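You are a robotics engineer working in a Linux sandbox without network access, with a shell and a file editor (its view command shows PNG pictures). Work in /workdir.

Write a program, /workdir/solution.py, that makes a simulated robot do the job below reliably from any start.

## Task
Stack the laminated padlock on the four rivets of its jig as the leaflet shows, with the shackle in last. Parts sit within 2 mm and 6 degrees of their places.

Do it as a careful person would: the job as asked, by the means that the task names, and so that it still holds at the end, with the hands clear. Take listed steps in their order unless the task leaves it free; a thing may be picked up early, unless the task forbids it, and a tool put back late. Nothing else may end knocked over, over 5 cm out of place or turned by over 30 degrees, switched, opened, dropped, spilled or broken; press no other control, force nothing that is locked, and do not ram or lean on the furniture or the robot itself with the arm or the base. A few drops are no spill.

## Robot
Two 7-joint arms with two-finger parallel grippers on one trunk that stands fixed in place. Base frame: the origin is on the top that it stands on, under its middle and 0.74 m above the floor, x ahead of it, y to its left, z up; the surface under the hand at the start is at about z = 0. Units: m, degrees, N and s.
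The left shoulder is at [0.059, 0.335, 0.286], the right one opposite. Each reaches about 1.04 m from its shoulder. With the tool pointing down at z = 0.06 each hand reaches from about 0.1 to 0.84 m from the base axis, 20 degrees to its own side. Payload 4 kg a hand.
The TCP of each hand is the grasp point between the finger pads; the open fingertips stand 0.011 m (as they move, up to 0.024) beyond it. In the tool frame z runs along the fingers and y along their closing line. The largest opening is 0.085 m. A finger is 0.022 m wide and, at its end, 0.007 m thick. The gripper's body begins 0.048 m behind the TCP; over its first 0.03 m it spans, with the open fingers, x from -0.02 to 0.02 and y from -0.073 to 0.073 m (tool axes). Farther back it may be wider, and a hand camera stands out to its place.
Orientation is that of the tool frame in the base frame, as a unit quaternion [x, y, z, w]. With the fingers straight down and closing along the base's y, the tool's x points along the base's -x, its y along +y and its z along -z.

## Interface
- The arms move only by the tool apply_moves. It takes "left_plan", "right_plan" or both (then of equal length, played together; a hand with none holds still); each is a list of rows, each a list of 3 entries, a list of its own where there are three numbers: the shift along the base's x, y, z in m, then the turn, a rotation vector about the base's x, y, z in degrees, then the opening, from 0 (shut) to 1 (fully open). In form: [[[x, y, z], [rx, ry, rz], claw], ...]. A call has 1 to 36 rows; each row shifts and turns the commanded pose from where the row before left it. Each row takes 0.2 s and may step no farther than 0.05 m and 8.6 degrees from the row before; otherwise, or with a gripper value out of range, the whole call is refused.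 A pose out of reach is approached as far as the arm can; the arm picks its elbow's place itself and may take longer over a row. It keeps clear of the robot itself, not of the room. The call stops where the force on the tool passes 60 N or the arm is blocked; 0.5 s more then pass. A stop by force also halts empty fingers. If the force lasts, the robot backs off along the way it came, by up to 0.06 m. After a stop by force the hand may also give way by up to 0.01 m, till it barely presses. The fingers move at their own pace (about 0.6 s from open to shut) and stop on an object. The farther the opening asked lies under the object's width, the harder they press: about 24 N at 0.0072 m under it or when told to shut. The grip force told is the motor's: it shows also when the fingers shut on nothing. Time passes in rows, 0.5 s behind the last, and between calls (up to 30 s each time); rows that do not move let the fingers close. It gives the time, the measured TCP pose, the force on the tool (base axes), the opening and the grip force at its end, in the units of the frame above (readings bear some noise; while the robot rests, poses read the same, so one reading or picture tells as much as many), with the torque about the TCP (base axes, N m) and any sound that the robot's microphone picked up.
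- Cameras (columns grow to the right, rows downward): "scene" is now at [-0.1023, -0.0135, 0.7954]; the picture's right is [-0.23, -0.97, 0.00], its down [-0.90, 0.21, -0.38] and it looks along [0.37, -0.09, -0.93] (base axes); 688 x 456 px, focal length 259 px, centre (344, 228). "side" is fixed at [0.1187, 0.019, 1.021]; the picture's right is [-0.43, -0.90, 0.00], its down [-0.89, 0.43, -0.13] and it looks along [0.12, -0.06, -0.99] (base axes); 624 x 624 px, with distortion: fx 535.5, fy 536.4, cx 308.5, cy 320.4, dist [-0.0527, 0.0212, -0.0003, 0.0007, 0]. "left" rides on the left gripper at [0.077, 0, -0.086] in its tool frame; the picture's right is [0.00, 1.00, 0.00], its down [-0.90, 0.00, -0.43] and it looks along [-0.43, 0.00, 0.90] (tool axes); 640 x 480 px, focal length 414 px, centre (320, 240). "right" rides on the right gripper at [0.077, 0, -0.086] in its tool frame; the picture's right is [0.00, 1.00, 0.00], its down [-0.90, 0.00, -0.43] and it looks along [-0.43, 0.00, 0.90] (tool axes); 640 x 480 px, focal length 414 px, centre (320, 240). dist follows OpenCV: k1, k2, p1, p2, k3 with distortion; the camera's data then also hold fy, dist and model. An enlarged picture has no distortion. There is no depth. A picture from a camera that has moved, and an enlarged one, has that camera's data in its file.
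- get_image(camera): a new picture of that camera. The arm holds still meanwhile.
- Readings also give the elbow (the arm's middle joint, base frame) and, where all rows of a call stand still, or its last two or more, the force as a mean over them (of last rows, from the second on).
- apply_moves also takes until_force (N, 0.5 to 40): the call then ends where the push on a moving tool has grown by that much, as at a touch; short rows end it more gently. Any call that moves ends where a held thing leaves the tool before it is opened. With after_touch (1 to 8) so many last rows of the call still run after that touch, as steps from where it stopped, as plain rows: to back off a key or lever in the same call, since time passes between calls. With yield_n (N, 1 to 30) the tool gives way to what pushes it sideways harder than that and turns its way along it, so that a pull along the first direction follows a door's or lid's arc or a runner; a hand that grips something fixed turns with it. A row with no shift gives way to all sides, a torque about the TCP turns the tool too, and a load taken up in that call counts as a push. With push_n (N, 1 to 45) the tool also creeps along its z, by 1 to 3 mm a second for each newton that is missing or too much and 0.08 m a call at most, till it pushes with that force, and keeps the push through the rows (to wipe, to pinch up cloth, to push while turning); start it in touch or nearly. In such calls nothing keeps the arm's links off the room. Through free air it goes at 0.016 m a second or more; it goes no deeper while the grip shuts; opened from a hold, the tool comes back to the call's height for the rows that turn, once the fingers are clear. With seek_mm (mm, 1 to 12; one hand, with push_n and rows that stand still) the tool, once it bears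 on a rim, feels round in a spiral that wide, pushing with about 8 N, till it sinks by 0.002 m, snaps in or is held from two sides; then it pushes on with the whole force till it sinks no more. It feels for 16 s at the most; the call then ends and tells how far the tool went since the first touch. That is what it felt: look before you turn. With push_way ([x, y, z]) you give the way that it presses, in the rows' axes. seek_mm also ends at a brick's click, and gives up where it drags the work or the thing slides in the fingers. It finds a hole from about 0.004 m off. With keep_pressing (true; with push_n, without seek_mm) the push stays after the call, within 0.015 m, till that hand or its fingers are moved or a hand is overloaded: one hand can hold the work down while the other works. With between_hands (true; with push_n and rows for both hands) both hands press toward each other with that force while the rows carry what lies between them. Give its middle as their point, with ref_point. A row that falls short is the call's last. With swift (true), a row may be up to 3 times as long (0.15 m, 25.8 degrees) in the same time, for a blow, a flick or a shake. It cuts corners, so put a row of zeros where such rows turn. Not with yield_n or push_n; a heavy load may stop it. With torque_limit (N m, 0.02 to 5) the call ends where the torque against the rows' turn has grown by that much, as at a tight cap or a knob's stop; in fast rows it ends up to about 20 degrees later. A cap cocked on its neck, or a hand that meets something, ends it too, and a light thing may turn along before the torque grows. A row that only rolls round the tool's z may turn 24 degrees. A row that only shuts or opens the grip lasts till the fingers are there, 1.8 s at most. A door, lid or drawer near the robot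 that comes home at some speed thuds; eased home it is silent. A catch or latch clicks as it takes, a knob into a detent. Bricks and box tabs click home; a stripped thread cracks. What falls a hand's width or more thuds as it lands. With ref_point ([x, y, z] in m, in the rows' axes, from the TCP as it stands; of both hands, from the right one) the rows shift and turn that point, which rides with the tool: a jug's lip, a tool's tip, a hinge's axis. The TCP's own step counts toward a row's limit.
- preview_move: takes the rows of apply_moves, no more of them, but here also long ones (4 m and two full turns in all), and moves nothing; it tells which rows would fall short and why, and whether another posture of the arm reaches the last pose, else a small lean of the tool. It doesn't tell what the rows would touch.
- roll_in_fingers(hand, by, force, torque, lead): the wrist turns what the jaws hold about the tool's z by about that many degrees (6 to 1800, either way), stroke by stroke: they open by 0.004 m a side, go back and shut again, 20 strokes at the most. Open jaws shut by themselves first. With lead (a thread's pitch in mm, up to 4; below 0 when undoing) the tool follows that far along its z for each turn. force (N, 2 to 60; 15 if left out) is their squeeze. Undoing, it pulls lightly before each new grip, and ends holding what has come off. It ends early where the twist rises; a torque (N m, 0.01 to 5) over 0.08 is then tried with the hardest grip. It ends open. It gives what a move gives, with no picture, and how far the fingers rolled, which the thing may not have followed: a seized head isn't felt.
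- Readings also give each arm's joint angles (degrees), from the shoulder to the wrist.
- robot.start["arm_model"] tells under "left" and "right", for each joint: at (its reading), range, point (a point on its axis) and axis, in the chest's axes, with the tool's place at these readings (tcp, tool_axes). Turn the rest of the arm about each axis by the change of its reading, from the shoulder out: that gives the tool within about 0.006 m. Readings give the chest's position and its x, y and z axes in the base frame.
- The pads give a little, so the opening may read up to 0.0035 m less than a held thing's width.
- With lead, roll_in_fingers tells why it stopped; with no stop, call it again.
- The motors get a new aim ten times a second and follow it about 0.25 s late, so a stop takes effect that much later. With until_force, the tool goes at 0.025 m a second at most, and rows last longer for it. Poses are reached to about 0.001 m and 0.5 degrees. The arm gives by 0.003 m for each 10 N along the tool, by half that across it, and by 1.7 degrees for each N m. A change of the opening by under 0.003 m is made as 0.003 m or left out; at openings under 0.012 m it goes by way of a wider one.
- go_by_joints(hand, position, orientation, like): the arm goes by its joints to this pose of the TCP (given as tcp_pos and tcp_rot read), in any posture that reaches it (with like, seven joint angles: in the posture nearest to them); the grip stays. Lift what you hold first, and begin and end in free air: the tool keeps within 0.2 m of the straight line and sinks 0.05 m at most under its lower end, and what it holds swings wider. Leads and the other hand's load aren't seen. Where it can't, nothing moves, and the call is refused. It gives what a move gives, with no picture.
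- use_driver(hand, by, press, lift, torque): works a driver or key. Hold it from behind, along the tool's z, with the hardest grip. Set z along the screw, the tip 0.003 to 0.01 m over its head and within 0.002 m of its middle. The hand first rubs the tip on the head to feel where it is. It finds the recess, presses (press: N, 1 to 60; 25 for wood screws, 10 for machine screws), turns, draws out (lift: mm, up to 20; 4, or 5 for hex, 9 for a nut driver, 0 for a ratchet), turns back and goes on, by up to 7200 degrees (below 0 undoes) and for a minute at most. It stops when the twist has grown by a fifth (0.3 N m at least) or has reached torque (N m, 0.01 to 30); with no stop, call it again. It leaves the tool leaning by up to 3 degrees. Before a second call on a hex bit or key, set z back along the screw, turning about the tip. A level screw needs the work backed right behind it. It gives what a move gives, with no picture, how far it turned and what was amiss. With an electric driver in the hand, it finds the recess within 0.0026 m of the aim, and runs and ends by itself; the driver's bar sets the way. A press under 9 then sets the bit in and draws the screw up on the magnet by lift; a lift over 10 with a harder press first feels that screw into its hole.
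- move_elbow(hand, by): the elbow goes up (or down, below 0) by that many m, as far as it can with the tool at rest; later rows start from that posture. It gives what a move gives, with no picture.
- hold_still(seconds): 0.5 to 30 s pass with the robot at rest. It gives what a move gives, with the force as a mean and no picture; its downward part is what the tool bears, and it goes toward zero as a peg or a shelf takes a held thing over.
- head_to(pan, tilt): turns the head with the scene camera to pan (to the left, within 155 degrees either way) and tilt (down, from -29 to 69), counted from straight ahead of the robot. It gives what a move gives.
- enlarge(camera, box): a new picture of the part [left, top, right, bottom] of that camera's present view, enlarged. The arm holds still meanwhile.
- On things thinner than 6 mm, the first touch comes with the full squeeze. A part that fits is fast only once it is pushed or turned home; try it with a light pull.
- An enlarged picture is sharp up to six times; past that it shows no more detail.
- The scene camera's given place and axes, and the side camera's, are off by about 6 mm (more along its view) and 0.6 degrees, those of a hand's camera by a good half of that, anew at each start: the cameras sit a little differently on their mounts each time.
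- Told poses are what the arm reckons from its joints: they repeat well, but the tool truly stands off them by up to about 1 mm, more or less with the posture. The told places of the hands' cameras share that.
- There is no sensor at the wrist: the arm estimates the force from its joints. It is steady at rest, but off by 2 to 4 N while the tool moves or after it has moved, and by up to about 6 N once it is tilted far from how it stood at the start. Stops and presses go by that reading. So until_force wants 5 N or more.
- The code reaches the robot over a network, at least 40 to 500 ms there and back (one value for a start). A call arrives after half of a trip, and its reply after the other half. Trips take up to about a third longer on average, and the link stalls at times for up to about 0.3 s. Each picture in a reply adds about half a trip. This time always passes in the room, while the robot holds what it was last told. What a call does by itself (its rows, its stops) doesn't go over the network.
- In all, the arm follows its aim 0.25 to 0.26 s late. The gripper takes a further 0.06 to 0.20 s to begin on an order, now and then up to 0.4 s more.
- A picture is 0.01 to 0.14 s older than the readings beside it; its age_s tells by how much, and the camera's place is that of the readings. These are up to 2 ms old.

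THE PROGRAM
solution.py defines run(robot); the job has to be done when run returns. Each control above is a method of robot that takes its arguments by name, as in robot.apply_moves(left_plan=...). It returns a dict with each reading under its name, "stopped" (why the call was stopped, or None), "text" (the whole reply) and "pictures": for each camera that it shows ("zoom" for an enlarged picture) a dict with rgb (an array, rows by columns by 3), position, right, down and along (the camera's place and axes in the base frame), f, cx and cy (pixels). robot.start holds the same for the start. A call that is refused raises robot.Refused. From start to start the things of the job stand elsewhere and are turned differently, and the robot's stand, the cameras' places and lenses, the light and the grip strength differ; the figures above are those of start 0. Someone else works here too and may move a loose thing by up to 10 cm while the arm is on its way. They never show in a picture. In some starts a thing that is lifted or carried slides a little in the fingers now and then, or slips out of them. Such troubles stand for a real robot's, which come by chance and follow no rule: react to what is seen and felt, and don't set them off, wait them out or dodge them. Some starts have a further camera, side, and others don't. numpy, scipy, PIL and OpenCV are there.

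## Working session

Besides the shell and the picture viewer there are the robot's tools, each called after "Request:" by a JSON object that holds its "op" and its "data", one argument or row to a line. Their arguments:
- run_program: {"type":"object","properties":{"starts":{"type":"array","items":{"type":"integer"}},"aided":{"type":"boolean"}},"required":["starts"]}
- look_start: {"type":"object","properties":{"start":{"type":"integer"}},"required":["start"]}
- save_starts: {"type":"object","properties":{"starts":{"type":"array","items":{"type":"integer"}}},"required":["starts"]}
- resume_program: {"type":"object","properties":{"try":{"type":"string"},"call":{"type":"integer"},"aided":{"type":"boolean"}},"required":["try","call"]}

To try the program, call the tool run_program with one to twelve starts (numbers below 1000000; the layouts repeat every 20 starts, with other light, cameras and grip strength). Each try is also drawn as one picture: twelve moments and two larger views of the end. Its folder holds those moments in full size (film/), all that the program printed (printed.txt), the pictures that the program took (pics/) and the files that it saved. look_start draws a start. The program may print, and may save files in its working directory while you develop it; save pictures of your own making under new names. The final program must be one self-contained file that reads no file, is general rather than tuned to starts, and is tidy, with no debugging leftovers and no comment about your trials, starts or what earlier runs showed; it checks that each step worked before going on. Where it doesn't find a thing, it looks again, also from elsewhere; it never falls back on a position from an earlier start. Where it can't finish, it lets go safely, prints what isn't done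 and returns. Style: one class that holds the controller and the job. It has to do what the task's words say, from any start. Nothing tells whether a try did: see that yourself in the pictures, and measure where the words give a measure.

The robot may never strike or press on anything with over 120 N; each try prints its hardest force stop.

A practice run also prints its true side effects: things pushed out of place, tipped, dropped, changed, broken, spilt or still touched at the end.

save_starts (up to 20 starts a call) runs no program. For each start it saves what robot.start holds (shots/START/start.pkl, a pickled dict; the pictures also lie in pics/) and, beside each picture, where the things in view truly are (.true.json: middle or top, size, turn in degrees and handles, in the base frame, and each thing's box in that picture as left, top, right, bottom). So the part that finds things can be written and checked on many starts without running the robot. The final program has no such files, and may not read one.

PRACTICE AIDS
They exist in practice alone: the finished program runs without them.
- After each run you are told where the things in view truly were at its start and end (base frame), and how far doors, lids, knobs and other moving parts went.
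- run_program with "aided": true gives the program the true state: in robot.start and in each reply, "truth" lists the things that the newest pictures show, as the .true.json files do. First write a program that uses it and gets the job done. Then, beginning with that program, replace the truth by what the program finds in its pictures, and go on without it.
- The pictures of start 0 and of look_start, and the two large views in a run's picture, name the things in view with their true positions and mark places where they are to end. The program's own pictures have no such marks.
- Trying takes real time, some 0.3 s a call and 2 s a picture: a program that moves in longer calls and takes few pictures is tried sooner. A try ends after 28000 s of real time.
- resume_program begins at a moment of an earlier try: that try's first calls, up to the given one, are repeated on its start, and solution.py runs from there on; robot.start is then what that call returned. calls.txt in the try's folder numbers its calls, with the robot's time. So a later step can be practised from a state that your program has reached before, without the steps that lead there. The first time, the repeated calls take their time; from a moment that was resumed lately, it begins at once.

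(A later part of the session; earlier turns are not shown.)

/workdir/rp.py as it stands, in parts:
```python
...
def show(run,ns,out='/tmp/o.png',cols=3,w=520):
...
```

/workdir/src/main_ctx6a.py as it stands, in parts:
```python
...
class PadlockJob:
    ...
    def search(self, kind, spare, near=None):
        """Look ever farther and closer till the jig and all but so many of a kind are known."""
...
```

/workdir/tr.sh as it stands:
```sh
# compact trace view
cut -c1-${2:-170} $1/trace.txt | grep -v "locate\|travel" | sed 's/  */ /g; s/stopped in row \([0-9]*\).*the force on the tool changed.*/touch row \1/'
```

```bash
cd /workdir; sh tr.sh runs/030_start212 150 | sed -n '/ADD body plate 31 True/,/ADD body plate 39 True/p' | grep -v "insert None\|lower True" | cut -c1-135 | head -120
```

```text
ADD body plate 31 True t=178.8 cpu=14
 plan body plate [169. 308.7 17. ] right (0, 0, 2) [-1 0 0] w64 t0 cost 0.1 final True yaw -172>-180 ok False
 plan body plate [169. 308.7 17. ] right (0, 0, 2) [-1 0 0] w64 t0 cost 1.5 final True yaw -172>0 ok False
 plan body plate [263.3 157.7 10.3] right (0, 0, 2) [-1 0 0] w64 t0 cost 2.4 final True yaw -173>-180 ok True
 recognise p42 body plate 0.92 [263.2 156.7 15.3 96.7 13.7 0.5]
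 move right t=189.3 SHORT [-0.1 0.3 3. 0.3 0.1 0.3] F [0.6, -0.2, 1.1] w 74.7 touch row 16
 move right t=190.4 ok [-0.5 0.8 2.6 0.3 -0. -0.3] F [-0.2, -0.1, 4.6] w 75.3 
 squeeze t=191.8 w 54.3 force 0.6
 pick None w 75.3 jig [285.8 -30.4 -0.8 90.1 0. 0. ]
 recognise p44 body plate 0.83 [231.2 169.8 7.4 100.9 6.6 0.3]
 scan right (None,) [293.7 171. 218.9] missing {} leaflet [409.8 -12.5 0. 1.5 -63. 0. ] mount [[2.18, -1.17, -5.56, 0.42, -0.2, -0.11],
ADD body plate 35 False t=202.4 cpu=15
 plan body plate [231.2 169.8 7.4] right (0, 0, 2) [1 0 0] w64 t0 cost 1.4 final True yaw 11>0 ok True
 ELBOW right [36.5, 55.9, -48.9, 53.0, 14.6, 91.9, 107.1] [0.343, -0.13, 0.5251] > [47.4, 49.3, -16.1, 53.9, -9.4, 91.3, 121.4] [0.2789
 recognise p45 body plate 0.95 [232.7 169.8 13.7 101.2 10.2 -0. ]
 move right t=214.4 ok [-0.5 2.5 4.1 0.9 0. -0.2] F [-0.2, 2.1, 4.8] w 76.5 
 move right t=215.4 ok [-0.6 3. 3. 0.8 0.1 -0.1] F [-0.6, 2.9, 6.4] w 76.8 
 squeeze t=217.1 w 56.1 force 3.9
 pick None w 74.7 jig [285.8 -30.4 -0.8 90.1 0. 0. ]
 recognise p47 body plate 0.76 [235.2 155.7 9. 99.5 0. -0. ]
 scan right (None,) [263.5 178.6 217.8] missing {} leaflet [409.8 -12.5 0. 1.5 -63. 0. ] mount [[2.18, -1.17, -5.56, 0.42, -0.2, -0.11]
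ADD body plate 35 False t=224.6 cpu=17
 plan body plate [235.2 155.7 9. ] right (0, 0, 2) [1 0 0] w64 t0 cost 2.2 final True yaw 9>0 ok True
 recognise p48 body plate 0.95 [235.1 156. 14. 99.4 9.9 -0.1]
 move right t=234.8 SHORT [-0.1 0.9 3.1 0.5 0.2 0. ] F [0.1, 1.0, 1.4] w 75.6 touch row 15
 move right t=235.8 ok [-0.1 1.4 3.5 0.4 0.2 0.1] F [-0.1, 2.4, 5.6] w 76.5 
 squeeze t=237.5 w 56.4 force 1.8
 pick None w 75.6 jig [285.8 -30.4 -0.8 90.1 0. 0. ]
 recognise p50 body plate 0.75 [238.5 137.7 9. 99.3 0. 0. ]
 scan right (None,) [265. 165.8 218.9] missing {} leaflet [409.8 -12.5 0. 1.5 -63. 0. ] mount [[2.18, -1.17, -5.56, 0.42, -0.2, -0.11],
ADD body plate 35 False t=244.4 cpu=18
 plan body plate [238.5 137.7 9. ] right (0, 0, 2) [-1 0 0] w64 t0 cost 3.5 final True yaw -171>-180 ok True
 recognise p51 body plate 0.78 [238.9 139.1 16. 99. 9.1 -1.6]
 move right t=258.4 ok [-0. -0.1 1. 0.3 0.2 0.3] F [-0.8, 1.1, 2.1] w 75.6 
 squeeze t=260.1 w 54.9 force 3.6
 pick None w 75.6 jig [285.8 -30.4 -0.8 90.1 0. 0. ]
 ELBOW right [90.8, 49.3, 34.2, 82.6, -22.8, 63.5, -43.8] [0.0619, -0.0091, 0.5571] > [82.3, 46.7, 18.3, 82.2, -10.0, 60.8, -53.7] [0.1
 recognise p53 body plate 0.86 [238.5 138.1 7.9 99.8 5.7 -2.8]
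 scan right (None,) [270.3 146.2 217.9] missing {} leaflet [409.8 -12.5 0. 1.5 -63. 0. ] mount [[2.18, -1.17, -5.56, 0.42, -0.2, -0.11]
ADD body plate 35 False t=272.0 cpu=20
 plan body plate [238.5 138.1 7.9] right (0, 0, 2) [1 0 0] w64 t10 cost 4.7 final True yaw 10>0 ok True
 ELBOW right [36.8, 48.8, -39.0, 63.5, 4.7, 85.6, 111.5] [0.316, -0.1471, 0.5661] > [51.7, 43.3, -4.9, 64.5, -17.7, 87.4, 127.3] [0.243
 recognise p54 body plate 0.93 [238.9 138.2 13.5 99.8 9.8 -0.6]
 move right t=284.5 ok [-0.4 0.6 0.6 0.4 0. -0.1] F [-0.3, 2.4, 2.2] w 75.9 
 squeeze t=286.2 w 54.9 force 2.4
 pick None w 75.3 jig [285.8 -30.4 -0.8 90.1 0. 0. ]
 recognise p56 body plate 0.78 [241.6 128. 9. 100.8 0. -0. ]
 scan right (None,) [265.3 148.6 218.7] missing {} leaflet [409.8 -12.5 0. 1.5 -63. 0. ] mount [[2.18, -1.17, -5.56, 0.42, -0.2, -0.11]
ADD body plate 35 False t=293.5 cpu=21
 plan body plate [241.6 128. 9. ] right (0, 0, 2) [ 0 -1 0] w34 t0 cost 3.8 final True yaw -79>-90 ok True
 recognise p57 body plate 0.73 [241.8 126.8 11.9 100.8 9.2 0.8]
 move right t=305.0 ok [-0.1 0.5 0.4 0.3 -0.2 0. ] F [0.6, -0.6, 0.4] w 45.3 
 squeeze t=306.5 w 33.9 force 26.4
 pick [ -0.9 -0. 20.4 -0. -9.5 -179.8] w 33.9 jig [285.8 -30.4 -0.8 90.1 0. 0. ]
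 measure [ 0.5 0. 18.2 0.2 -10.1 179.9] w 33.9 jig [285.9 -30.8 -0.6 90.3 0. 0. ]
 move right t=316.1 ok [ 0.3 0.5 1.7 -0.3 -0.2 0.2] F [-0.6, -0.9, 3.7] w 33.9 
 confirm True
ADD body plate 35 True t=318.9 cpu=22
 plan body plate [169. 308.7 17. ] right (0, 0, 2) [-1 0 0] w64 t0 cost 0.8 final True yaw -172>-179 ok False
 plan body plate [169. 308.7 17. ] right (0, 0, 2) [-1 0 0] w64 t0 cost 2.1 final True yaw -172>1 ok False
 plan body plate [169. 308.7 17. ] right (0, 0, 2) [-1 0 0] w64 t10 cost 4.8 final True yaw -172>-179 ok True
 recognise p60 top plate 0.16 [169.4 293.7 17. 100. 0. -0. ]
 pick None w 74.7 jig [286.8 -30.5 0.6 90.5 0. 0. ]
 ELBOW right [87.7, 63.7, 40.4, 46.0, -44.1, 85.3, -50.8] [0.0821, 0.0482, 0.469] > [82.6, 61.5, 23.9, 45.5, -29.9, 81.3, -56.1] [0.114
 recognise p62 body plate 0.71 [174. 269.8 16.9 99.9 -0. -0. ]
 scan right (None,) [214.8 302.9 219.3] missing {} leaflet [409.8 -12.5 0. 1.5 -63. 0. ] mount [[2.18, -1.17, -5.56, 0.42, -0.2, -0.11]
ADD body plate 39 False t=335.1 cpu=23
 plan body plate [174. 269.8 16.9] right (0, 0, 2) [-1 0 0] w64 t0 cost 2.1 final True yaw -170>-179 ok True
 recognise p63 body plate 0.87 [173.5 269.3 16.9 99.9 0. -0. ]
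 move right t=348.2 ok [ 0.2 -0.4 -0. -0. 0.1 -0.3] F [1.4, -0.3, 0.5] w 74.7 
 squeeze t=349.9 w 63.9 force 27.6
 pick [ -0.1 0. 14.5 -90.3 -0. 179.9] w 63.9 jig [286.8 -30.5 0.6 90.5 0. 0. ]
 move right t=355.9 SHORT [-8.7 66.2 53.5 0.3 -0.1 2.1] F [0.0, 1.1, -1.7] w 54.0 left the tool (injected) [83.4, 29.2, 34.9, 105.7, -2
LOST body plate after 6.0s, moved [ 104.6 -233.1 113.1], to jig [ -8.6 66.2 144. ]
 set_down None
 ELBOW right [83.4, 29.2, 34.9, 105.7, -21.2, 51.4, -36.2] [0.0909, -0.1238, 0.6509] > [77.3, 27.8, 26.1, 105.3, -15.8, 50.1, -41.4] [0
 recognise p65 body plate 0.72 [250.6 125.2 8.1 120.1 9. 3.9]
 scan right (None,) [311.2 36.4 219.2] missing {} leaflet [409.8 -12.5 0. 1.5 -63. 0. ] mount [[2.18, -1.17, -5.56, 0.42, -0.2, -0.11],
ADD body plate 39 False t=364.5 cpu=24
 plan body plate [250.6 125.2 8.1] right (0, 0, 2) [1 0 0] w64 t0 cost 2.8 final True yaw 30>1 ok True
 ELBOW right [26.0, 39.1, -31.2, 78.5, -1.5, 81.9, 126.9] [0.299, -0.2201, 0.6141] > [30.5, 37.4, -22.6, 78.7, -6.3, 82.3, 131.2] [0.28
 recognise p66 body plate 0.93 [251.5 122.9 14.5 119.9 10.4 3.2]
 move right t=375.8 SHORT [-0.5 1.3 5.4 0.4 0.1 0.3] F [0.6, -2.0, 1.4] w 74.7 touch row 14
 move right t=377.5 SHORT [-0.8 1.6 5.4 0.3 -0.2 0. ] F [1.1, -0.3, 1.7] w 75.3 touch row 3
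 pick None w 74.7 jig [286.8 -30.5 0.6 90.5 0. 0. ]
 recognise p68 body plate 0.80 [251.3 123.2 9.5 119.9 6.9 3.4]
 scan right (None,) [277.9 133.9 219.2] missing {} leaflet [409.8 -12.5 0. 1.5 -63. 0. ] mount [[2.18, -1.17, -5.56, 0.42, -0.2, -0.11]
ADD body plate 39 False t=382.9 cpu=26
 plan body plate [251.3 123.2 9.5] right (0, 0, 2) [1 0 0] w64 t0 cost 4.4 final True yaw 30>1 ok True
 recognise p69 body plate 0.92 [251.4 123.2 14.6 120. 10.4 3.2]
 move right t=393.2 SHORT [0.1 1.3 5.4 0.4 0.3 0. ] F [0.1, 0.7, 1.7] w 75.3 touch row 15
 move right t=394.5 ok [-1.1 3.2 3.6 0.4 0. 0.2] F [-1.4, 1.6, 7.2] w 76.5 
 squeeze t=396.0 w 56.7 force 2.1
 pick None w 75.6 jig [286.8 -30.5 0.6 90.5 0. 0. ]
 recognise p71 body plate 0.78 [258.3 112. 10. 119.4 5. 3.8]
 scan right (None,) [278.4 132.6 218.7] missing {} leaflet [409.8 -12.5 0. 1.5 -63. 0. ] mount [[2.18, -1.17, -5.56, 0.42, -0.2, -0.11]
ADD body plate 39 False t=403.5 cpu=27
 plan body plate [258.3 112. 10. ] right (0, 0, 2) [-1 0 0] w64 t0 cost 5.1 final True yaw -151>-179 ok True
 recognise p72 body plate 0.93 [257.5 111.9 13.6 119.6 9.2 3.6]
 move right t=417.5 ok [-1. 2.8 4.2 0.7 0.3 0.1] F [-1.4, 0.7, 6.7] w 76.5 
 move right t=418.6 ok [-1.1 3.1 3.6 1. 0.5 0.2] F [-2.4, 1.3, 8.2] w 76.8 
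 squeeze t=420.3 w 56.4 force 4.4
 move right t=424.1 SHORT [ 0.2 -5.4 -6.6 -1.1 -0.3 0. ] F [-0.6, 0.3, -2.4] w 75.6 [87.2, 45.3, 27.1, 89.8, -13.9, 55.1, -28.2]
 pick None w 75.6 jig [286.8 -30.5 0.6 90.5 0. 0. ]
 recognise p74 body plate 0.78 [265.9 99.9 9.9 117.9 5. 3.4]
 scan right (None,) [284.8 119.3 219.3] missing {} leaflet [409.8 -12.5 0. 1.5 -63. 0. ] mount [[2.18, -1.17, -5.56, 0.42, -0.2, -0.11]
ADD body plate 39 False t=431.4 cpu=29
 plan body plate [265.9 99.9 9.9] right (0, 0, 2) [ 0 -1 0] w34 t0 cost 5.4 final True yaw -62>-89 ok True
 recognise p75 body plate 0.80 [265.9 98.7 12.2 118. 10.4 3.4]
 move right t=442.6 SHORT [ 1. 0.2 4.3 -0.5 0.1 0.1] F [0.4, -0.6, 0.7] w 45.6 touch row 17
 move right t=444.2 SHORT [0.4 0. 4.7 0. 0.2 0.2] F [0.5, -0.3, 0.8] w 45.6 touch row 3
 squeeze t=445.9 w 33.9 force 26.7
 pick [ -0.2 0. 24.7 0.2 -10.6 179.8] w 33.9 jig [286.8 -30.5 0.6 90.5 0. 0. ]
 measure [ 1. 0.1 23.7 0.3 -9.7 179.5] w 33.9 jig [286.2 -31.1 0.6 90.2 0. 0. ]
 move right t=455.3 ok [ 0.1 -0.1 0.7 -0.2 -0.2 -0.1] F [0.0, -1.1, 2.1] w 33.9 
 confirm True
ADD body plate 39 True t=458.0 cpu=30
```

```bash
cd /workdir; sed -n '/LOST core/,/ADD window plate 43/p' runs/030_start213/trace.txt | grep "plan\|ELBOW\|travel\|ADD\|SHORT" | sed 's/  */ /g; s/None clock.*//' | cut -c1-200 | head -70
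```

```text
 travel right 236.7 twist -5.8 > -11.3 elbow [0.1919, -0.2481, 0.6767] False t=240.2
 travel right 241.9 twist -11.3 > -42.0 elbow [0.2809, -0.358, 0.643] True t=245.4
ADD core 16 False t=245.4 cpu=16
 ELBOW right [-5.4, 32.5, -42.0, 94.8, -2.0, 71.7, 117.1] [0.2809, -0.358, 0.643] > [8.4, 27.6, -19.7, 95.3, -12.9, 73.2, 128.4] [0.252, -0.3069, 0.6599] 
 travel right 245.4 twist -42.0 > 16.3 elbow [0.147, -0.408, 0.6899] True t=256.2
 plan core [ 380.8 -178.6 8.5] left (0, 0, 17) [0 0 1] w34 t0 cost 36.7 final False yaw 0>135 ok True
 travel left 257.9 twist 14.4 > -20.2 elbow [0.286, 0.112, 0.5658] True t=263.9
 travel left 271.8 twist -18.3 > 10.5 elbow [0.231, 0.37, 0.668] True t=280.6
 move left t=283.8 SHORT [ 0.5 -0.4 2.6 -0.2 -0.1 0.3] F [0.5, 1.3, 0.1] w 34.4 stopped in row 12 (left hand): the force on the tool changed by as much as was asked; the commanded pose now l 
 move left t=285.1 SHORT [ 0.2 0. 2.6 -0.1 0. -0.1] F [0.9, 0.4, -0.2] w 34.4 stopped in row 2 (left hand): the force on the tool changed by as much as was asked; the commanded pose now li 
ADD core 16 False t=288.2 cpu=20
 travel left 288.2 twist 12.2 > 22.1 elbow [0.155, 0.402, 0.6891] True t=291.1
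 plan core [311.5 425. 7.9] right (0, 0, 23) [-1. -0. -0.] w16 t-53 cost 23.5 final False yaw -135>-135 ok False
 plan core [311.5 425. 7.9] right (0, 0, 23) [-1. -0. -0.] w16 t-53 cost 23.5 final False yaw -135>-135 ok False
 plan core [311.5 425. 7.9] right (0, 0, 23) [-1. -0. -0.] w16 t-53 cost 23.9 final False yaw -135>-90 ok False
 plan core [311.5 425. 7.9] right (0, 0, 23) [-1. -0. -0.] w16 t-53 cost 23.9 final False yaw -135>-180 ok False
 plan core [311.5 425. 7.9] right (0, 0, 23) [-1. -0. -0.] w16 t-53 cost 24.3 final False yaw -135>-45 ok False
 plan core [311.5 425. 7.9] right (0, 0, 23) [-1. -0. -0.] w16 t-53 cost 24.3 final False yaw -135>-225 ok False
 plan core [311.5 425. 7.9] right (0, 0, 23) [-1. -0. -0.] w16 t-53 cost 25.0 final False yaw -135>-0 ok False
 plan core [311.5 425. 7.9] right (0, 0, 23) [-1. -0. -0.] w16 t-53 cost 25.2 final False yaw -135>-270 ok False
 plan core [311.5 425. 7.9] right (0, 0, 23) [-1. -0. -0.] w16 t-53 cost 25.4 final False yaw -135>-270 ok False
 plan core [311.5 425. 7.9] right (0, 0, 23) [-1. -0. -0.] w16 t-58 cost 25.9 final False yaw -135>-135 ok False
 plan core [311.5 425. 7.9] right (0, 0, 23) [-1. -0. -0.] w16 t-58 cost 26.1 final False yaw -135>-135 ok False
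 plan core [311.5 425. 7.9] right (0, 0, 23) [1. 0. 0.] w16 t32 cost 26.2 final False yaw 45>-135 ok False
 plan core [311.5 425. 7.9] right (0, 0, 23) [-1. -0. -0.] w16 t-58 cost 26.3 final False yaw -135>-90 ok False
 plan core [311.5 425. 7.9] right (0, 0, 23) [-1. -0. -0.] w16 t-58 cost 26.3 final False yaw -135>-180 ok False
 plan core [311.5 425. 7.9] right (0, 0, 23) [-1. -0. -0.] w16 t-58 cost 26.6 final False yaw -135>-45 ok False
 plan core [311.5 425. 7.9] right (0, 0, 23) [-1. -0. -0.] w16 t-58 cost 26.6 final False yaw -135>-225 ok False
 plan core [311.5 425. 7.9] right (0, 0, 23) [-1. -0. -0.] w16 t-58 cost 27.0 final False yaw -135>-0 ok False
 plan core [311.5 425. 7.9] right (0, 0, 23) [-1. -0. -0.] w16 t-53 cost 27.5 final False yaw -135>-225 ok False
 plan core [311.5 425. 7.9] right (0, 0, 23) [-1. -0. -0.] w16 t-58 cost 27.6 final False yaw -135>-270 ok False
 plan core [311.5 425. 7.9] right (0, 0, 23) [-1. -0. -0.] w16 t-58 cost 28.1 final False yaw -135>-270 ok False
 plan core [311.5 425. 7.9] right (0, 0, 23) [-1. -0. -0.] w16 t-58 cost 30.0 final False yaw -135>-225 ok False
 plan core [311.5 425. 7.9] right (0, 0, 23) [1. 0. 0.] w16 t32 cost 30.2 final False yaw 45>-135 ok True
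 travel right 298.6 twist 16.3 > -20.2 elbow [0.1739, 0.0001, 0.521] True t=306.5
 travel right 314.4 twist -20.8 > -28.5 elbow [-0.048, -0.6801, 0.4941] True t=325.2
 move right t=327.7 SHORT [-0.9 -2.5 18.6 -0.9 0.3 0.1] F [1.0, 1.6, 0.4] w 16.0 stopped in row 5 (right hand): the arm was blocked; the commanded pose is now the measured one 
 move right t=331.0 SHORT [-1.2 -2.4 15.4 -1.3 0.5 0.3] F [-0.9, 2.5, -1.0] w 16.0 stopped in row 5 (right hand): the arm was blocked (upper arm on something outside); the commanded pose is now 
ADD core 16 False t=333.9 cpu=21
 plan core [ 286. -394. 0.] right (0, 0, 23) [1. 0. 0.] w16 t10 cost 7.0 final True yaw -135>-90 ok True
 ELBOW right [-115.9, 59.0, -34.7, 134.7, -19.7, 34.7, 150.8] [-0.103, -0.65, 0.505] > [-102.1, 53.0, -15.5, 135.2, -39.3, 43.4, 174.5] [-0.015, -0.6559, 0.5399] 
 travel right 333.9 twist -34.7 > -16.7 elbow [0.1762, -0.3699, 0.6879] True t=341.1
 travel right 343.4 twist -16.7 > -56.8 elbow [0.056, -0.4649, 0.684] True t=346.3
ADD core 16 False t=346.3 cpu=22
 ELBOW right [-88.1, 19.4, -56.8, 117.4, -6.3, 65.3, 124.2] [0.056, -0.4649, 0.684] > [-80.2, 16.2, -45.6, 117.6, -10.5, 66.2, 129.8] [0.072, -0.442, 0.6908] 
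 travel right 346.3 twist -56.8 > -27.8 elbow [0.088, -0.4569, 0.686] True t=354.1
 plan core [ 280.2 -404.3 7.9] left (0, 0, 23) [1. 0. 0.] w16 t20 cost 35.2 final False yaw 235>235 ok True
 travel left 356.0 twist 22.0 > 32.1 elbow [0.1821, -0.0478, 0.4251] True t=364.3
 ELBOW left [73.7, 75.1, 31.0, 27.8, -49.3, 73.2, -110.2] [0.1799, -0.0591, 0.3909] > [72.3, 74.6, 23.8, 27.7, -42.2, 71.8, -111.5] [0.189, -0.0549, 0.395] 
 travel left 372.3 twist 31.0 > 32.7 elbow [0.3069, 0.363, 0.6251] True t=384.5
 move left t=388.0 SHORT [ 0.2 -0.7 2.3 0.1 -0.1 0.1] F [1.0, 2.3, 0.0] w 16.0 stopped in row 12 (left hand): the force on the tool changed by as much as was asked; the commanded pose now l 
ADD core 16 False t=392.4 cpu=25
 ELBOW left [-6.7, 35.4, 33.4, 122.8, -31.2, 52.0, 8.7] [0.304, 0.3651, 0.6272] > [-10.5, 34.3, 27.9, 122.6, -28.1, 50.5, 5.0] [0.2941, 0.38, 0.632] 
 travel left 392.4 twist 33.4 > 6.3 elbow [0.1331, 0.4181, 0.691] True t=399.4
 plan core [309.4 426.8 7.9] right (0, 0, 23) [1. 0. 0.] w16 t-53 cost 22.1 final False yaw -125>-135 ok True
 travel right 401.2 twist -27.8 > -25.8 elbow [0.2011, -0.0039, 0.511] True t=408.6
 travel right 416.6 twist -22.7 > -54.4 elbow [0.391, -0.1491, 0.472] True t=421.6
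 move right t=425.2 SHORT [-0. 0.8 3. 0.3 0.2 -0.1] F [0.5, -1.2, 2.9] w 16.0 stopped in row 12 (right hand): the force on the tool changed by as much as was asked; the commanded pose now 
 move right t=426.8 SHORT [-0.1 0.4 2.9 -0.1 -0.2 0.3] F [1.7, -0.4, 3.0] w 16.0 stopped in row 3 (right hand): the force on the tool changed by as much as was asked; the commanded pose now l 
ADD core 16 False t=429.7 cpu=26
 plan core [185.5 -29.5 0. ] right (0, 0, 23) [0.9 0.5 0. ] w16 t0 cost 1.3 final True yaw -105>-90 ok True
 ELBOW right [31.6, 65.1, -53.9, 83.6, -151.4, -86.2, 135.5] [0.387, -0.138, 0.468] > [47.1, 53.8, -20.2, 84.4, -174.8, -79.5, 158.1] [0.294, -0.0858, 0.536] 
 travel right 429.7 twist -53.9 > -58.4 elbow [0.27, -0.24, 0.639] True t=435.1
 ELBOW right [32.8, 37.4, -47.9, 126.8, -130.9, -36.6, 133.1] [0.276, -0.2003, 0.6231] > [47.7, 30.5, -25.9, 127.2, -151.7, -27.7, 154.1] [0.2061, -0.178, 0.65] 
 travel right 443.1 twist -47.9 > -73.9 elbow [0.37, -0.2989, 0.5691] True t=447.3
 move right t=453.4 SHORT [-0.3 0.4 2.8 0.1 -0.3 0. ] F [1.3, 0.5, 1.2] w 16.0 stopped in row 22 (right hand): the force on the tool changed by as much as was asked; the commanded pose now 
ADD core 16 True t=456.6 cpu=27
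 plan window plate [239.3 305.7 17. ] right (0, 0, 2) [-1 0 0] w64 t0 cost 0.8 final True yaw -174>-180 ok True
 ELBOW right [7.2, 48.3, -74.0, 115.0, -125.1, -61.9, 163.6] [0.3689, -0.3009, 0.57] > [12.2, 38.9, -60.4, 115.2, -135.7, -51.9, 174.1] [0.3161, -0.283, 0.6171] 
 travel right 459.3 twist -74.0 > -40.3 elbow [0.2471, -0.0028, 0.4729] True t=464.4
```

```bash
cd /workdir; sh tr.sh runs/030_start212 150 | sed -n '/LOST shackle/,$p' | grep -v "insert None\|lower True\|scan\|ELBOW\|shackle 0\.[0-3]" | cut -c1-135 | head -70
```

```text
LOST shackle after 5.4s, moved [-16.5 154.7 83.7], to jig [ 18.5 -74.3 145.7]
 set_down None
 recognise p403 shackle 0.45 [ 255.7 -239.3 6.3 -8. 4.4 -20.9]
 recognise p405 shackle 0.43 [ 253.3 -238.9 6.6 171.6 -5.2 20.8]
 recognise p407 shackle 0.79 [ 227.5 -231.4 17.7 84.2 -2.1 89.4]
ADD shackle 43 False t=1568.6 cpu=439
 plan shackle [ 227.5 -231.4 17.7] left (19.1, 0, 40) [1 0 0] w9.4 t-32 cost 39.8 final True yaw -6>1 ok False
 plan shackle [ 227.5 -231.4 17.7] left (0, 0, 40) [1 0 0] w47.6 t0 cost 29.2 final False yaw -6>219 ok True
 recognise p408 shackle 0.56 [ 227.4 -232.5 13.7 83.8 0. 90. ]
 move left t=1587.5 SHORT [ 0.2 0.3 4.9 0.2 -0. -0.1] F [1.4, 1.3, 0.8] w 58.5 touch row 16
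 move left t=1589.0 SHORT [ 0.1 0.1 5. 0.1 -0. -0.1] F [0.5, 0.6, 1.4] w 58.5 touch row 3
 pick None w 58.5 jig [286.7 -31.7 -0.1 90.5 0. 0. ]
 recognise p412 shackle 0.41 [ 236.8 -232.1 7.4 -5.7 15.2 7.4]
 recognise p413 shackle 0.43 [ 255.4 -236.3 21. 173.6 5.2 -1.4]
 recognise p414 shackle 0.60 [ 227.4 -232.8 13.7 83.7 0. 90. ]
ADD shackle 43 False t=1594.6 cpu=446
 plan shackle [ 227.4 -232.8 13.7] left (0, 0, 40) [1 0 0] w47.6 t0 cost 30.7 final False yaw -6>219 ok True
 recognise p415 shackle 0.56 [ 227.6 -232.2 13.7 83.8 0. 90. ]
 move left t=1611.7 SHORT [-0.5 -0.8 5.2 0.2 -0.1 -0.2] F [1.3, 1.1, 2.2] w 58.5 touch row 15
 move left t=1613.3 SHORT [-0.3 -0.5 5.5 -0.2 -0.2 0.4] F [0.9, 0.5, 2.0] w 58.5 touch row 3
 pick None w 58.5 jig [286.7 -31.7 -0.1 90.5 0. 0. ]
 recognise p418 shackle 0.43 [ 253.9 -234.5 21.8 174.1 -9.1 -7.6]
 recognise p419 shackle 0.51 [ 249.3 -232.7 27.3 176.8 20. -0.1]
ADD shackle 43 False t=1619.6 cpu=452
 plan shackle [ 249.3 -232.7 27.3] left (0, 0, 40) [1 0 0] w47.6 t-10 cost 8.8 final True yaw 87>1 ok True
 recognise p420 shackle 0.52 [ 228.1 -223. 31.4 176.8 -0. -19.2]
 pick None w 58.5 jig [286.7 -31.7 -0.1 90.5 0. 0. ]
ADD shackle 43 False t=1627.9 cpu=453
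 plan shackle [ 228.1 -223. 31.4] left (0, 0, 40) [1 0 0] w47.6 t10 cost 4.6 final True yaw 87>1 ok True
 recognise p421 shackle 0.61 [ 238.7 -216.2 7.7 177.5 -1.3 -29.5]
 pick None w 58.5 jig [286.7 -31.7 -0.1 90.5 0. 0. ]
ADD shackle 43 False t=1632.8 cpu=454
 plan shackle [ 238.7 -216.2 7.7] left (19.1, 0, 40) [1 0 0] w9.4 t-20 cost 31.0 final True yaw 88>181 ok True
 recognise p422 shackle 0.57 [ 228.3 -213.6 8.1 -179.2 -33.2 -12.3]
 pick None w 20.4 jig [286.7 -31.7 -0.1 90.5 0. 0. ]
 recognise p428 shackle 0.69 [ 227.9 -233.3 9. 83.9 10.1 88.2]
ADD shackle 43 False t=1643.9 cpu=457
 plan shackle [ 227.9 -233.3 9. ] left (0, 0, 40) [-1 0 0] w47.6 t0 cost 33.4 final False yaw 174>39 ok True
 recognise p429 shackle 0.75 [ 228.5 -232.3 13.5 84.2 -3.6 89.3]
 pick None w 59.1 jig [286.7 -31.7 -0.1 90.5 0. 0. ]
ADD shackle 43 False t=1659.4 cpu=462
 plan shackle [ 228.5 -232.3 13.5] left (0, 0, 40) [-1 0 0] w47.6 t-10 cost 30.9 final False yaw 174>39 ok True
 recognise p430 shackle 0.64 [ 228.2 -232.3 13.7 83.8 0. 90. ]
 move left t=1672.8 SHORT [-0.7 0.3 4.7 0.1 0.3 0.2] F [0.4, 1.5, 2.4] w 59.1 touch row 15
 move left t=1674.4 SHORT [-0.7 0.2 4.7 0.2 -0.2 0.2] F [0.4, 1.9, 1.2] w 59.1 touch row 3
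 squeeze t=1676.0 w 37.5 force 0.6
 pick None w 58.5 jig [286.7 -31.7 -0.1 90.5 0. 0. ]
 recognise p432 shackle 0.52 [ 255.3 -238. 4.3 175.9 -0.2 0.3]
ADD shackle 43 False t=1686.8 cpu=467
 plan shackle [ 255.3 -238. 4.3] left (0, 0, 40) [1 0 0] w47.6 t0 cost 5.4 final True yaw 86>1 ok True
 recognise p433 shackle 0.45 [ 258.2 -230.4 2.2 176.3 0.8 -19.8]
 pick None w 58.5 jig [286.7 -31.7 -0.1 90.5 0. 0. ]
 recognise p435 shackle 0.41 [ 260.8 -238.3 9. 176.7 -0. -0. ]
 recognise p436 shackle 0.44 [ 256.8 -229.7 0. -4.1 0. 0. ]
 recognise p437 shackle 0.52 [ 241.1 -238. 22.8 176.5 -15.4 0.9]
ADD shackle 43 False t=1699.3 cpu=469
 plan shackle [ 241.1 -238. 22.8] right (0, 0, 40) [-1 0 0] w47.6 t0 cost 8.5 final True yaw -93>-179 ok True
 recognise p438 shackle 0.52 [ 256.7 -239.7 9.7 175.8 -0.6 20.4]
 pick None w 58.8 jig [286.7 -31.7 -0.1 90.5 0. 0. ]
ADD shackle 43 False t=1713.4 cpu=471
 plan shackle [ 256.7 -239.7 9.7] right (0, 0, 40) [-1 0 0] w47.6 t20 cost 9.8 final True yaw -94>-179 ok True
 pick None w 58.8 jig [286.7 -31.7 -0.1 90.5 0. 0. ]
 recognise p441 shackle 0.48 [ 250.5 -231.7 5.8 175.2 -10. 12.1]
ADD shackle 43 False t=1723.4 cpu=472
 plan shackle [ 250.5 -231.7 5.8] right (0, 0, 40) [-1 0 0] w47.6 t10 cost 6.8 final True yaw -95>-179 ok True
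 recognise p442 shackle 0.47 [ 269. -244. 8.4 -179.1 10.8 29.3]
 pick None w 58.8 jig [286.7 -31.7 -0.1 90.5 0. 0. ]
ADD shackle 43 False t=1729.3 cpu=474
 plan shackle [ 269. -244. 8.4] right (0, 0, 40) [-1 0 0] w47.6 t32 cost 11.1 final True yaw -89>1 ok True
 pick None w 58.8 jig [286.7 -31.7 -0.1 90.5 0. 0. ]
```

```bash
cd /workdir; python3 -c "
from rp import *
show('runs/030_start212',[407,408,429,430,432,420],'/tmp/m.png',3,480)"
```

```text
(no output)
```

View /tmp/m.png

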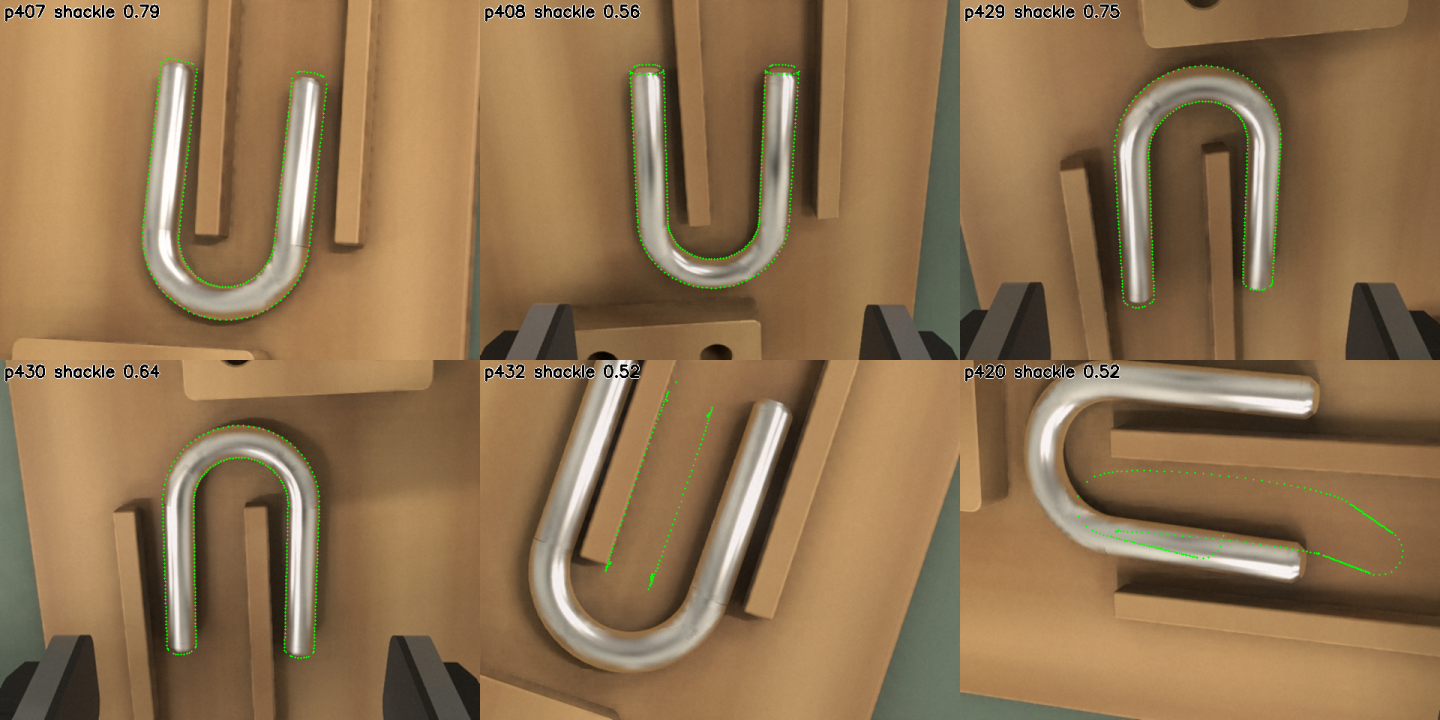

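```bash
cd /workdir; for k in shackle core bar bumper jig "body plate" "window plate" "top plate"; do echo "$k"; for f in runs/02[3589]_start*/trace.txt; do sed '/LOST/,$d' $f | grep "recognise p[0-9]* $k [01]" ; done | python3 -c "
import sys,re
v=sorted(float(re.search(r' ([01]\.\d\d) ',l).group(1)) for l in sys.stdin); print(len(v),[x for x in v if x<.75])"; done; echo lost; for f in runs/0{26,27,30}_start*/trace.txt; do sed -n '/LOST shackle/,$p' $f | grep "recognise p[0-9]* shackle" ; done | python3 -c "
import sys,re
up=[];ly=[]
for l in sys.stdin:
    s=float(re.search(r' ([01]\.\d\d) ',l).group(1)); p=[float(x) for x in l[l.index('[')+1:l.index(']')].split()]
    (up if abs(p[5])<45 else ly).append(s)
print(sorted(x for x in up if x>.44)); print(sorted(x for x in ly if x>.35))"; cat plan_test.py
```

```text
shackle
168 [0.01, 0.01, 0.01, 0.01, 0.02, 0.05, 0.05, 0.05, 0.05, 0.06, 0.06, 0.07, 0.07, 0.07, 0.07, 0.07, 0.07, 0.08, 0.08, 0.08, 0.08, 0.08, 0.08, 0.09, 0.09, 0.09, 0.09, 0.09, 0.09, 0.09, 0.09, 0.09, 0.1, 0.1, 0.1, 0.1, 0.1, 0.1, 0.1, 0.1, 0.1, 0.1, 0.1, 0.1, 0.1, 0.1, 0.1, 0.11, 0.11, 0.11, 0.11, 0.11, 0.12, 0.12, 0.12, 0.12, 0.12, 0.12, 0.13, 0.13, 0.13, 0.14, 0.14, 0.15, 0.15, 0.15, 0.15, 0.15, 0.17, 0.19, 0.19, 0.2, 0.2, 0.21, 0.21, 0.22, 0.22, 0.22, 0.22, 0.23, 0.23, 0.23, 0.23, 0.23, 0.23, 0.24, 0.24, 0.24, 0.24, 0.25, 0.25, 0.25, 0.25, 0.26, 0.26, 0.26, 0.26, 0.27, 0.27, 0.27, 0.28, 0.28, 0.28, 0.28, 0.3, 0.3, 0.32, 0.33, 0.33, 0.33, 0.34, 0.34, 0.34, 0.34, 0.35, 0.36, 0.36, 0.37, 0.61, 0.65, 0.67, 0.68, 0.68, 0.68, 0.69, 0.7, 0.72, 0.72, 0.72, 0.72, 0.73, 0.73, 0.74, 0.74, 0.74]
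core
65 [0.23, 0.25, 0.27, 0.28, 0.28, 0.28, 0.31, 0.4, 0.42, 0.54, 0.65, 0.66, 0.73, 0.74]
bar
53 [0.63, 0.68]
bumper
56 [0.55, 0.57, 0.58]
jig
28 [0.34, 0.39, 0.43, 0.43, 0.44, 0.48, 0.48, 0.48, 0.48, 0.49, 0.49, 0.49, 0.5, 0.51, 0.51, 0.51, 0.52, 0.53, 0.53, 0.53, 0.54, 0.55, 0.55, 0.57, 0.57, 0.58, 0.58, 0.59]
body plate
329 [0.08, 0.09, 0.09, 0.1, 0.1, 0.1, 0.11, 0.11, 0.11, 0.11, 0.11, 0.12, 0.12, 0.12, 0.12, 0.12, 0.12, 0.12, 0.12, 0.12, 0.13, 0.13, 0.13, 0.13, 0.13, 0.14, 0.15, 0.15, 0.15, 0.15, 0.16, 0.16, 0.16, 0.16, 0.17, 0.17, 0.17, 0.17, 0.17, 0.18, 0.18, 0.19, 0.19, 0.19, 0.2, 0.2, 0.2, 0.2, 0.2, 0.2, 0.2, 0.2, 0.2, 0.21, 0.21, 0.21, 0.22, 0.25, 0.56, 0.58, 0.58, 0.58, 0.58, 0.59, 0.59, 0.59, 0.59, 0.6, 0.61, 0.61, 0.62, 0.62, 0.62, 0.62, 0.63, 0.63, 0.63, 0.64, 0.65, 0.65, 0.65, 0.66, 0.66, 0.66, 0.67, 0.67, 0.67, 0.67, 0.68, 0.68, 0.68, 0.68, 0.68, 0.68, 0.68, 0.68, 0.69, 0.69, 0.69, 0.69, 0.69, 0.69, 0.69, 0.7, 0.7, 0.7, 0.7, 0.7, 0.7, 0.7, 0.7, 0.7, 0.71, 0.71, 0.71, 0.71, 0.71, 0.71, 0.71, 0.71, 0.71, 0.72, 0.72, 0.72, 0.72, 0.73, 0.73, 0.73, 0.73, 0.73, 0.73, 0.74, 0.74, 0.74, 0.74, 0.74, 0.74, 0.74, 0.74]
window plate
161 [0.04, 0.1, 0.12, 0.13, 0.14, 0.56, 0.59, 0.6, 0.6, 0.62, 0.62, 0.63, 0.64, 0.64, 0.64, 0.65, 0.66, 0.66, 0.67, 0.67, 0.68, 0.69, 0.7, 0.7, 0.71, 0.71, 0.71, 0.72, 0.72, 0.72, 0.72, 0.73, 0.73, 0.73, 0.73, 0.74, 0.74, 0.74, 0.74]
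top plate
123 [0.08, 0.1, 0.1, 0.11, 0.12, 0.12, 0.12, 0.12, 0.12, 0.12, 0.12, 0.13, 0.13, 0.13, 0.13, 0.13, 0.14, 0.14, 0.14, 0.14, 0.15, 0.17, 0.25, 0.59, 0.63, 0.63, 0.64, 0.65, 0.65, 0.65, 0.67, 0.67, 0.67, 0.67, 0.68, 0.68, 0.69, 0.69, 0.69, 0.69, 0.69, 0.69, 0.69, 0.71, 0.71, 0.71, 0.72, 0.72, 0.73]
lost
[0.45, 0.45, 0.46, 0.47, 0.48, 0.49, 0.49, 0.51, 0.52, 0.52, 0.52, 0.52, 0.52, 0.54, 0.55, 0.57, 0.61, 0.69, 0.71, 0.72, 0.73, 0.74, 0.74, 0.77, 0.81, 0.82, 0.84, 0.85, 0.87]
[0.44, 0.45, 0.45, 0.45, 0.46, 0.46, 0.47, 0.47, 0.47, 0.47, 0.47, 0.47, 0.48, 0.48, 0.48, 0.48, 0.49, 0.49, 0.49, 0.49, 0.5, 0.51, 0.51, 0.52, 0.53, 0.54, 0.56, 0.56, 0.56, 0.57, 0.57, 0.58, 0.59, 0.6, 0.6, 0.6, 0.61, 0.61, 0.61, 0.62, 0.63, 0.63, 0.63, 0.64, 0.64, 0.64, 0.64, 0.66, 0.68, 0.69, 0.69, 0.71, 0.71, 0.71, 0.71, 0.72, 0.72, 0.72, 0.72, 0.73, 0.73, 0.74, 0.74, 0.74, 0.75, 0.77, 0.77, 0.77, 0.79, 0.79, 0.81, 0.83]
import sys,glob,time
from rp import *
run='runs/018_start5'
job,pic,d=load(run,54)
for f in sorted(glob.glob(run+'/p???.pkl')):
    j,p,dd=load(run,int(f[-7:-4]))
    if p.focal>430: continue
    h=dd['hand']
    own=j.cover(p,[carry(j.tool[h],skin((q,),15.)) for q in fingers(j.opening[h])],12)
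    job.bare|=j.from_above(p,j.colours(p.rgb,~own)['green']&~own,0)>.5
spots=job.free_spots(); print(spots)
im=cv2.cvtColor(job.bare.astype(np.uint8)*255,cv2.COLOR_GRAY2BGR)
for s in spots: cv2.circle(im,(int((s[1]+580)/1.5),int((s[0]-100)/1.5)),20,(0,0,255),2)
cv2.imwrite('/tmp/o.png',im[::-1,::-1])
job.first_in_reach=lambda plans: plans[0] if plans else None
base=list(job.loose)
def chain(kind,step,pose):
    job.done=step; job.loose=[p for p in base if p.kind!=kind and p.kind in [k for k,_ in STEPS[step:]]]+[Part(kind,pose)]
    out=[]
    for _ in range(4):
        t=time.process_time(); plan=job.choose(kind); t=time.process_time()-t
        if plan is None: out.append('NONE %.0fs'%t); break
        g=job.grasp(plan.part,plan.grip); th=plan.goal@inv(plan.part.pose)@g
        out.append('%s%s c%.0f lean%.0f %s %.0fs'%(plan.hand[0],tuple(plan.grip),plan.cost,np.degrees(np.arccos(-th[2,2]-1e-9*np.sign(-th[2,2]))),'FINAL' if plan.final else ps(plan.goal).round(),t))
        if plan.final: break
        job.loose[-1]=Part(kind,plan.goal)
    print(kind,ps(pose).round(),*out,sep=' | ')
if __name__=='__main__':
  chain('core',6,shift(306.1,-248,7.9)@turn('ZYX',(63.6,0,90)))
  rng=np.random.default_rng(0)
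  for kind,step,rest in (('core',6,ON_SIDE),('bar',8,ON_SIDE),('bar',8,ON_END),('shackle',13,ON_SIDE)):
    for i in range(4):
        spot=[(200,-130),(420,-30),(180,-480),(480,-450)][i]
        chain(kind,step,job.resting(Part(kind,turn('z',rng.uniform(0,360))@rest),np.array(spot),0))
```

```bash
cd /workdir; cat resume.py; cat exp.py | head -20; sed -n '/ADD core 16 False t=429.7/,+4p' runs/030_start213/trace.txt | cut -c1-160; grep -n "locate p5[0-9]\|locate p6[0-9]" runs/030_start213/trace.txt | cut -c1-60 | tail -22
```

```text
"""python3 resume.py run pic exp.py -> builds solution.py that restores the state at that picture; prints the call"""
import sys,pickle,base64,zlib,glob,re
sys.path.insert(0,'src')
run,n=sys.argv[1],int(sys.argv[2])
d=pickle.load(open(f'{run}/p{n:03d}.pkl','rb')); st=d['state']
for k in range(n,0,-1):
    s=pickle.load(open(f'{run}/p{k:03d}.pkl','rb'))['state']
    if 'bare' in s: st['bare']=s['bare']; break
blob=base64.b64encode(zlib.compress(pickle.dumps(st))).decode()
calls=[l for l in open(run+'/calls.txt') if re.search('get_image|enlarge',l)]
print(calls[n-1][:100])
src=open('src/main.py').read()+open('src/dev.py').read()+f'''

import base64, zlib
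class _R:
    def __init__(self, robot):
        self._robot = robot; self.Refused = robot.Refused; self.start = dict(robot.start)
        self.start['pictures'] = {{h: robot.get_image(camera=h)['pictures'][h] for h in SIDES}}
    def __getattr__(self, k): return getattr(self._robot, k)
def restore(robot):
    r = _R(robot); r.start.update({{k: v for k, v in robot.hold_still(seconds=.5).items() if k != 'pictures'}})
    job = PadlockJob(r); job.__dict__.update(_pk.loads(zlib.decompress(base64.b64decode({blob!r}))))
    job.loose = [Part(*p) for p in job.loose]; job._t0 = 0; job._at = np.zeros(3)
    job.bare = np.unpackbits(job.bare)[:GRID[..., 0].size].reshape(GRID.shape[:2]) > 0
    return job
'''+open(sys.argv[3]).read()
open('solution.py','w').write(src); compile(src,'s','exec')
def run(robot):
    job = restore(robot)
    print(job.confirm(job.working), job.done)
ADD core 16 False t=429.7 cpu=26
  plan core [185.5 -29.5   0. ] right (0, 0, 23) [0.9 0.5 0. ] w16 t0 cost 1.3 final True yaw -105>-90 ok True
      ELBOW right [31.6, 65.1, -53.9, 83.6, -151.4, -86.2, 135.5] [0.387, -0.138, 0.468] > [47.1, 53.8, -20.2, 84.4, -174.8, -79.5, 158.1] [0.294, -0.0858, 0.53
      travel right 429.7 twist -53.9 > -58.4 elbow [0.27, -0.24, 0.639] True t=435.1
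      locate p56 core 0.88/63 [186.3 -29.4  -0.2 -50.   -0.   -0. ] d0 [ 0.8  0.1 -0.2 -0.  -0.  -5. ]
234:      locate p50 core 0.84/63 [310.1 426.2   8.8 134.7  
247:      locate p51 core 0.36/1 [ 280.9 -403.6   12.8  -45.
248:      locate p51 core 0.40/7 [ 278.3 -405.8    6.4  -44.
252:      locate p53 core 0.79/50 [ 279.7 -404.5    2.5  -35
260:      locate p54 core 0.90/57 [ 279.8 -402.4    8.   -35
275:      locate p55 core 0.85/63 [304.6 429.4   7.8 -34.9  
288:      locate p56 core 0.88/63 [186.3 -29.4  -0.2 -50.   
295:      locate p57 core 0.74/38 [  0.5  -0.1  42.6 120.   
296:      locate p57 plain 0.61/103 [287.  -31.2  -0.3  90.8
300:      locate p58 plain 0.66/155 [286.9 -31.4   0.1  90.4
307:      locate p59 plain 0.73/145 [239.2 306.4  17.6  95.8
308:      locate p59 plain 0.74/148 [239.1 306.4  17.5  95.8
315:      locate p60 plain 0.64/108 [286.5 -30.6   0.4  90.5
319:      locate p61 window plate 0.90/240 [286.5 -30.6  43.
330:      locate p62 bar 0.94/68 [ 270.9 -296.7    8.3   45.
341:      locate p64 bar 0.95/64 [ 271.8 -299.6    8.4   44.
348:      locate p65 bar 0.94/68 [ 272.3 -299.     8.1   44.
354:      locate p66 plain 0.56/90 [286.6 -30.3   0.5  90.3 
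359:      locate p67 plain 0.68/144 [286.2 -29.8   0.8  90.5
363:      locate p68 plain 0.63/134 [286.1 -30.4   0.5  90.6
369:      locate p69 plain 0.91/213 [ 250.3 -204.    16.2   
```

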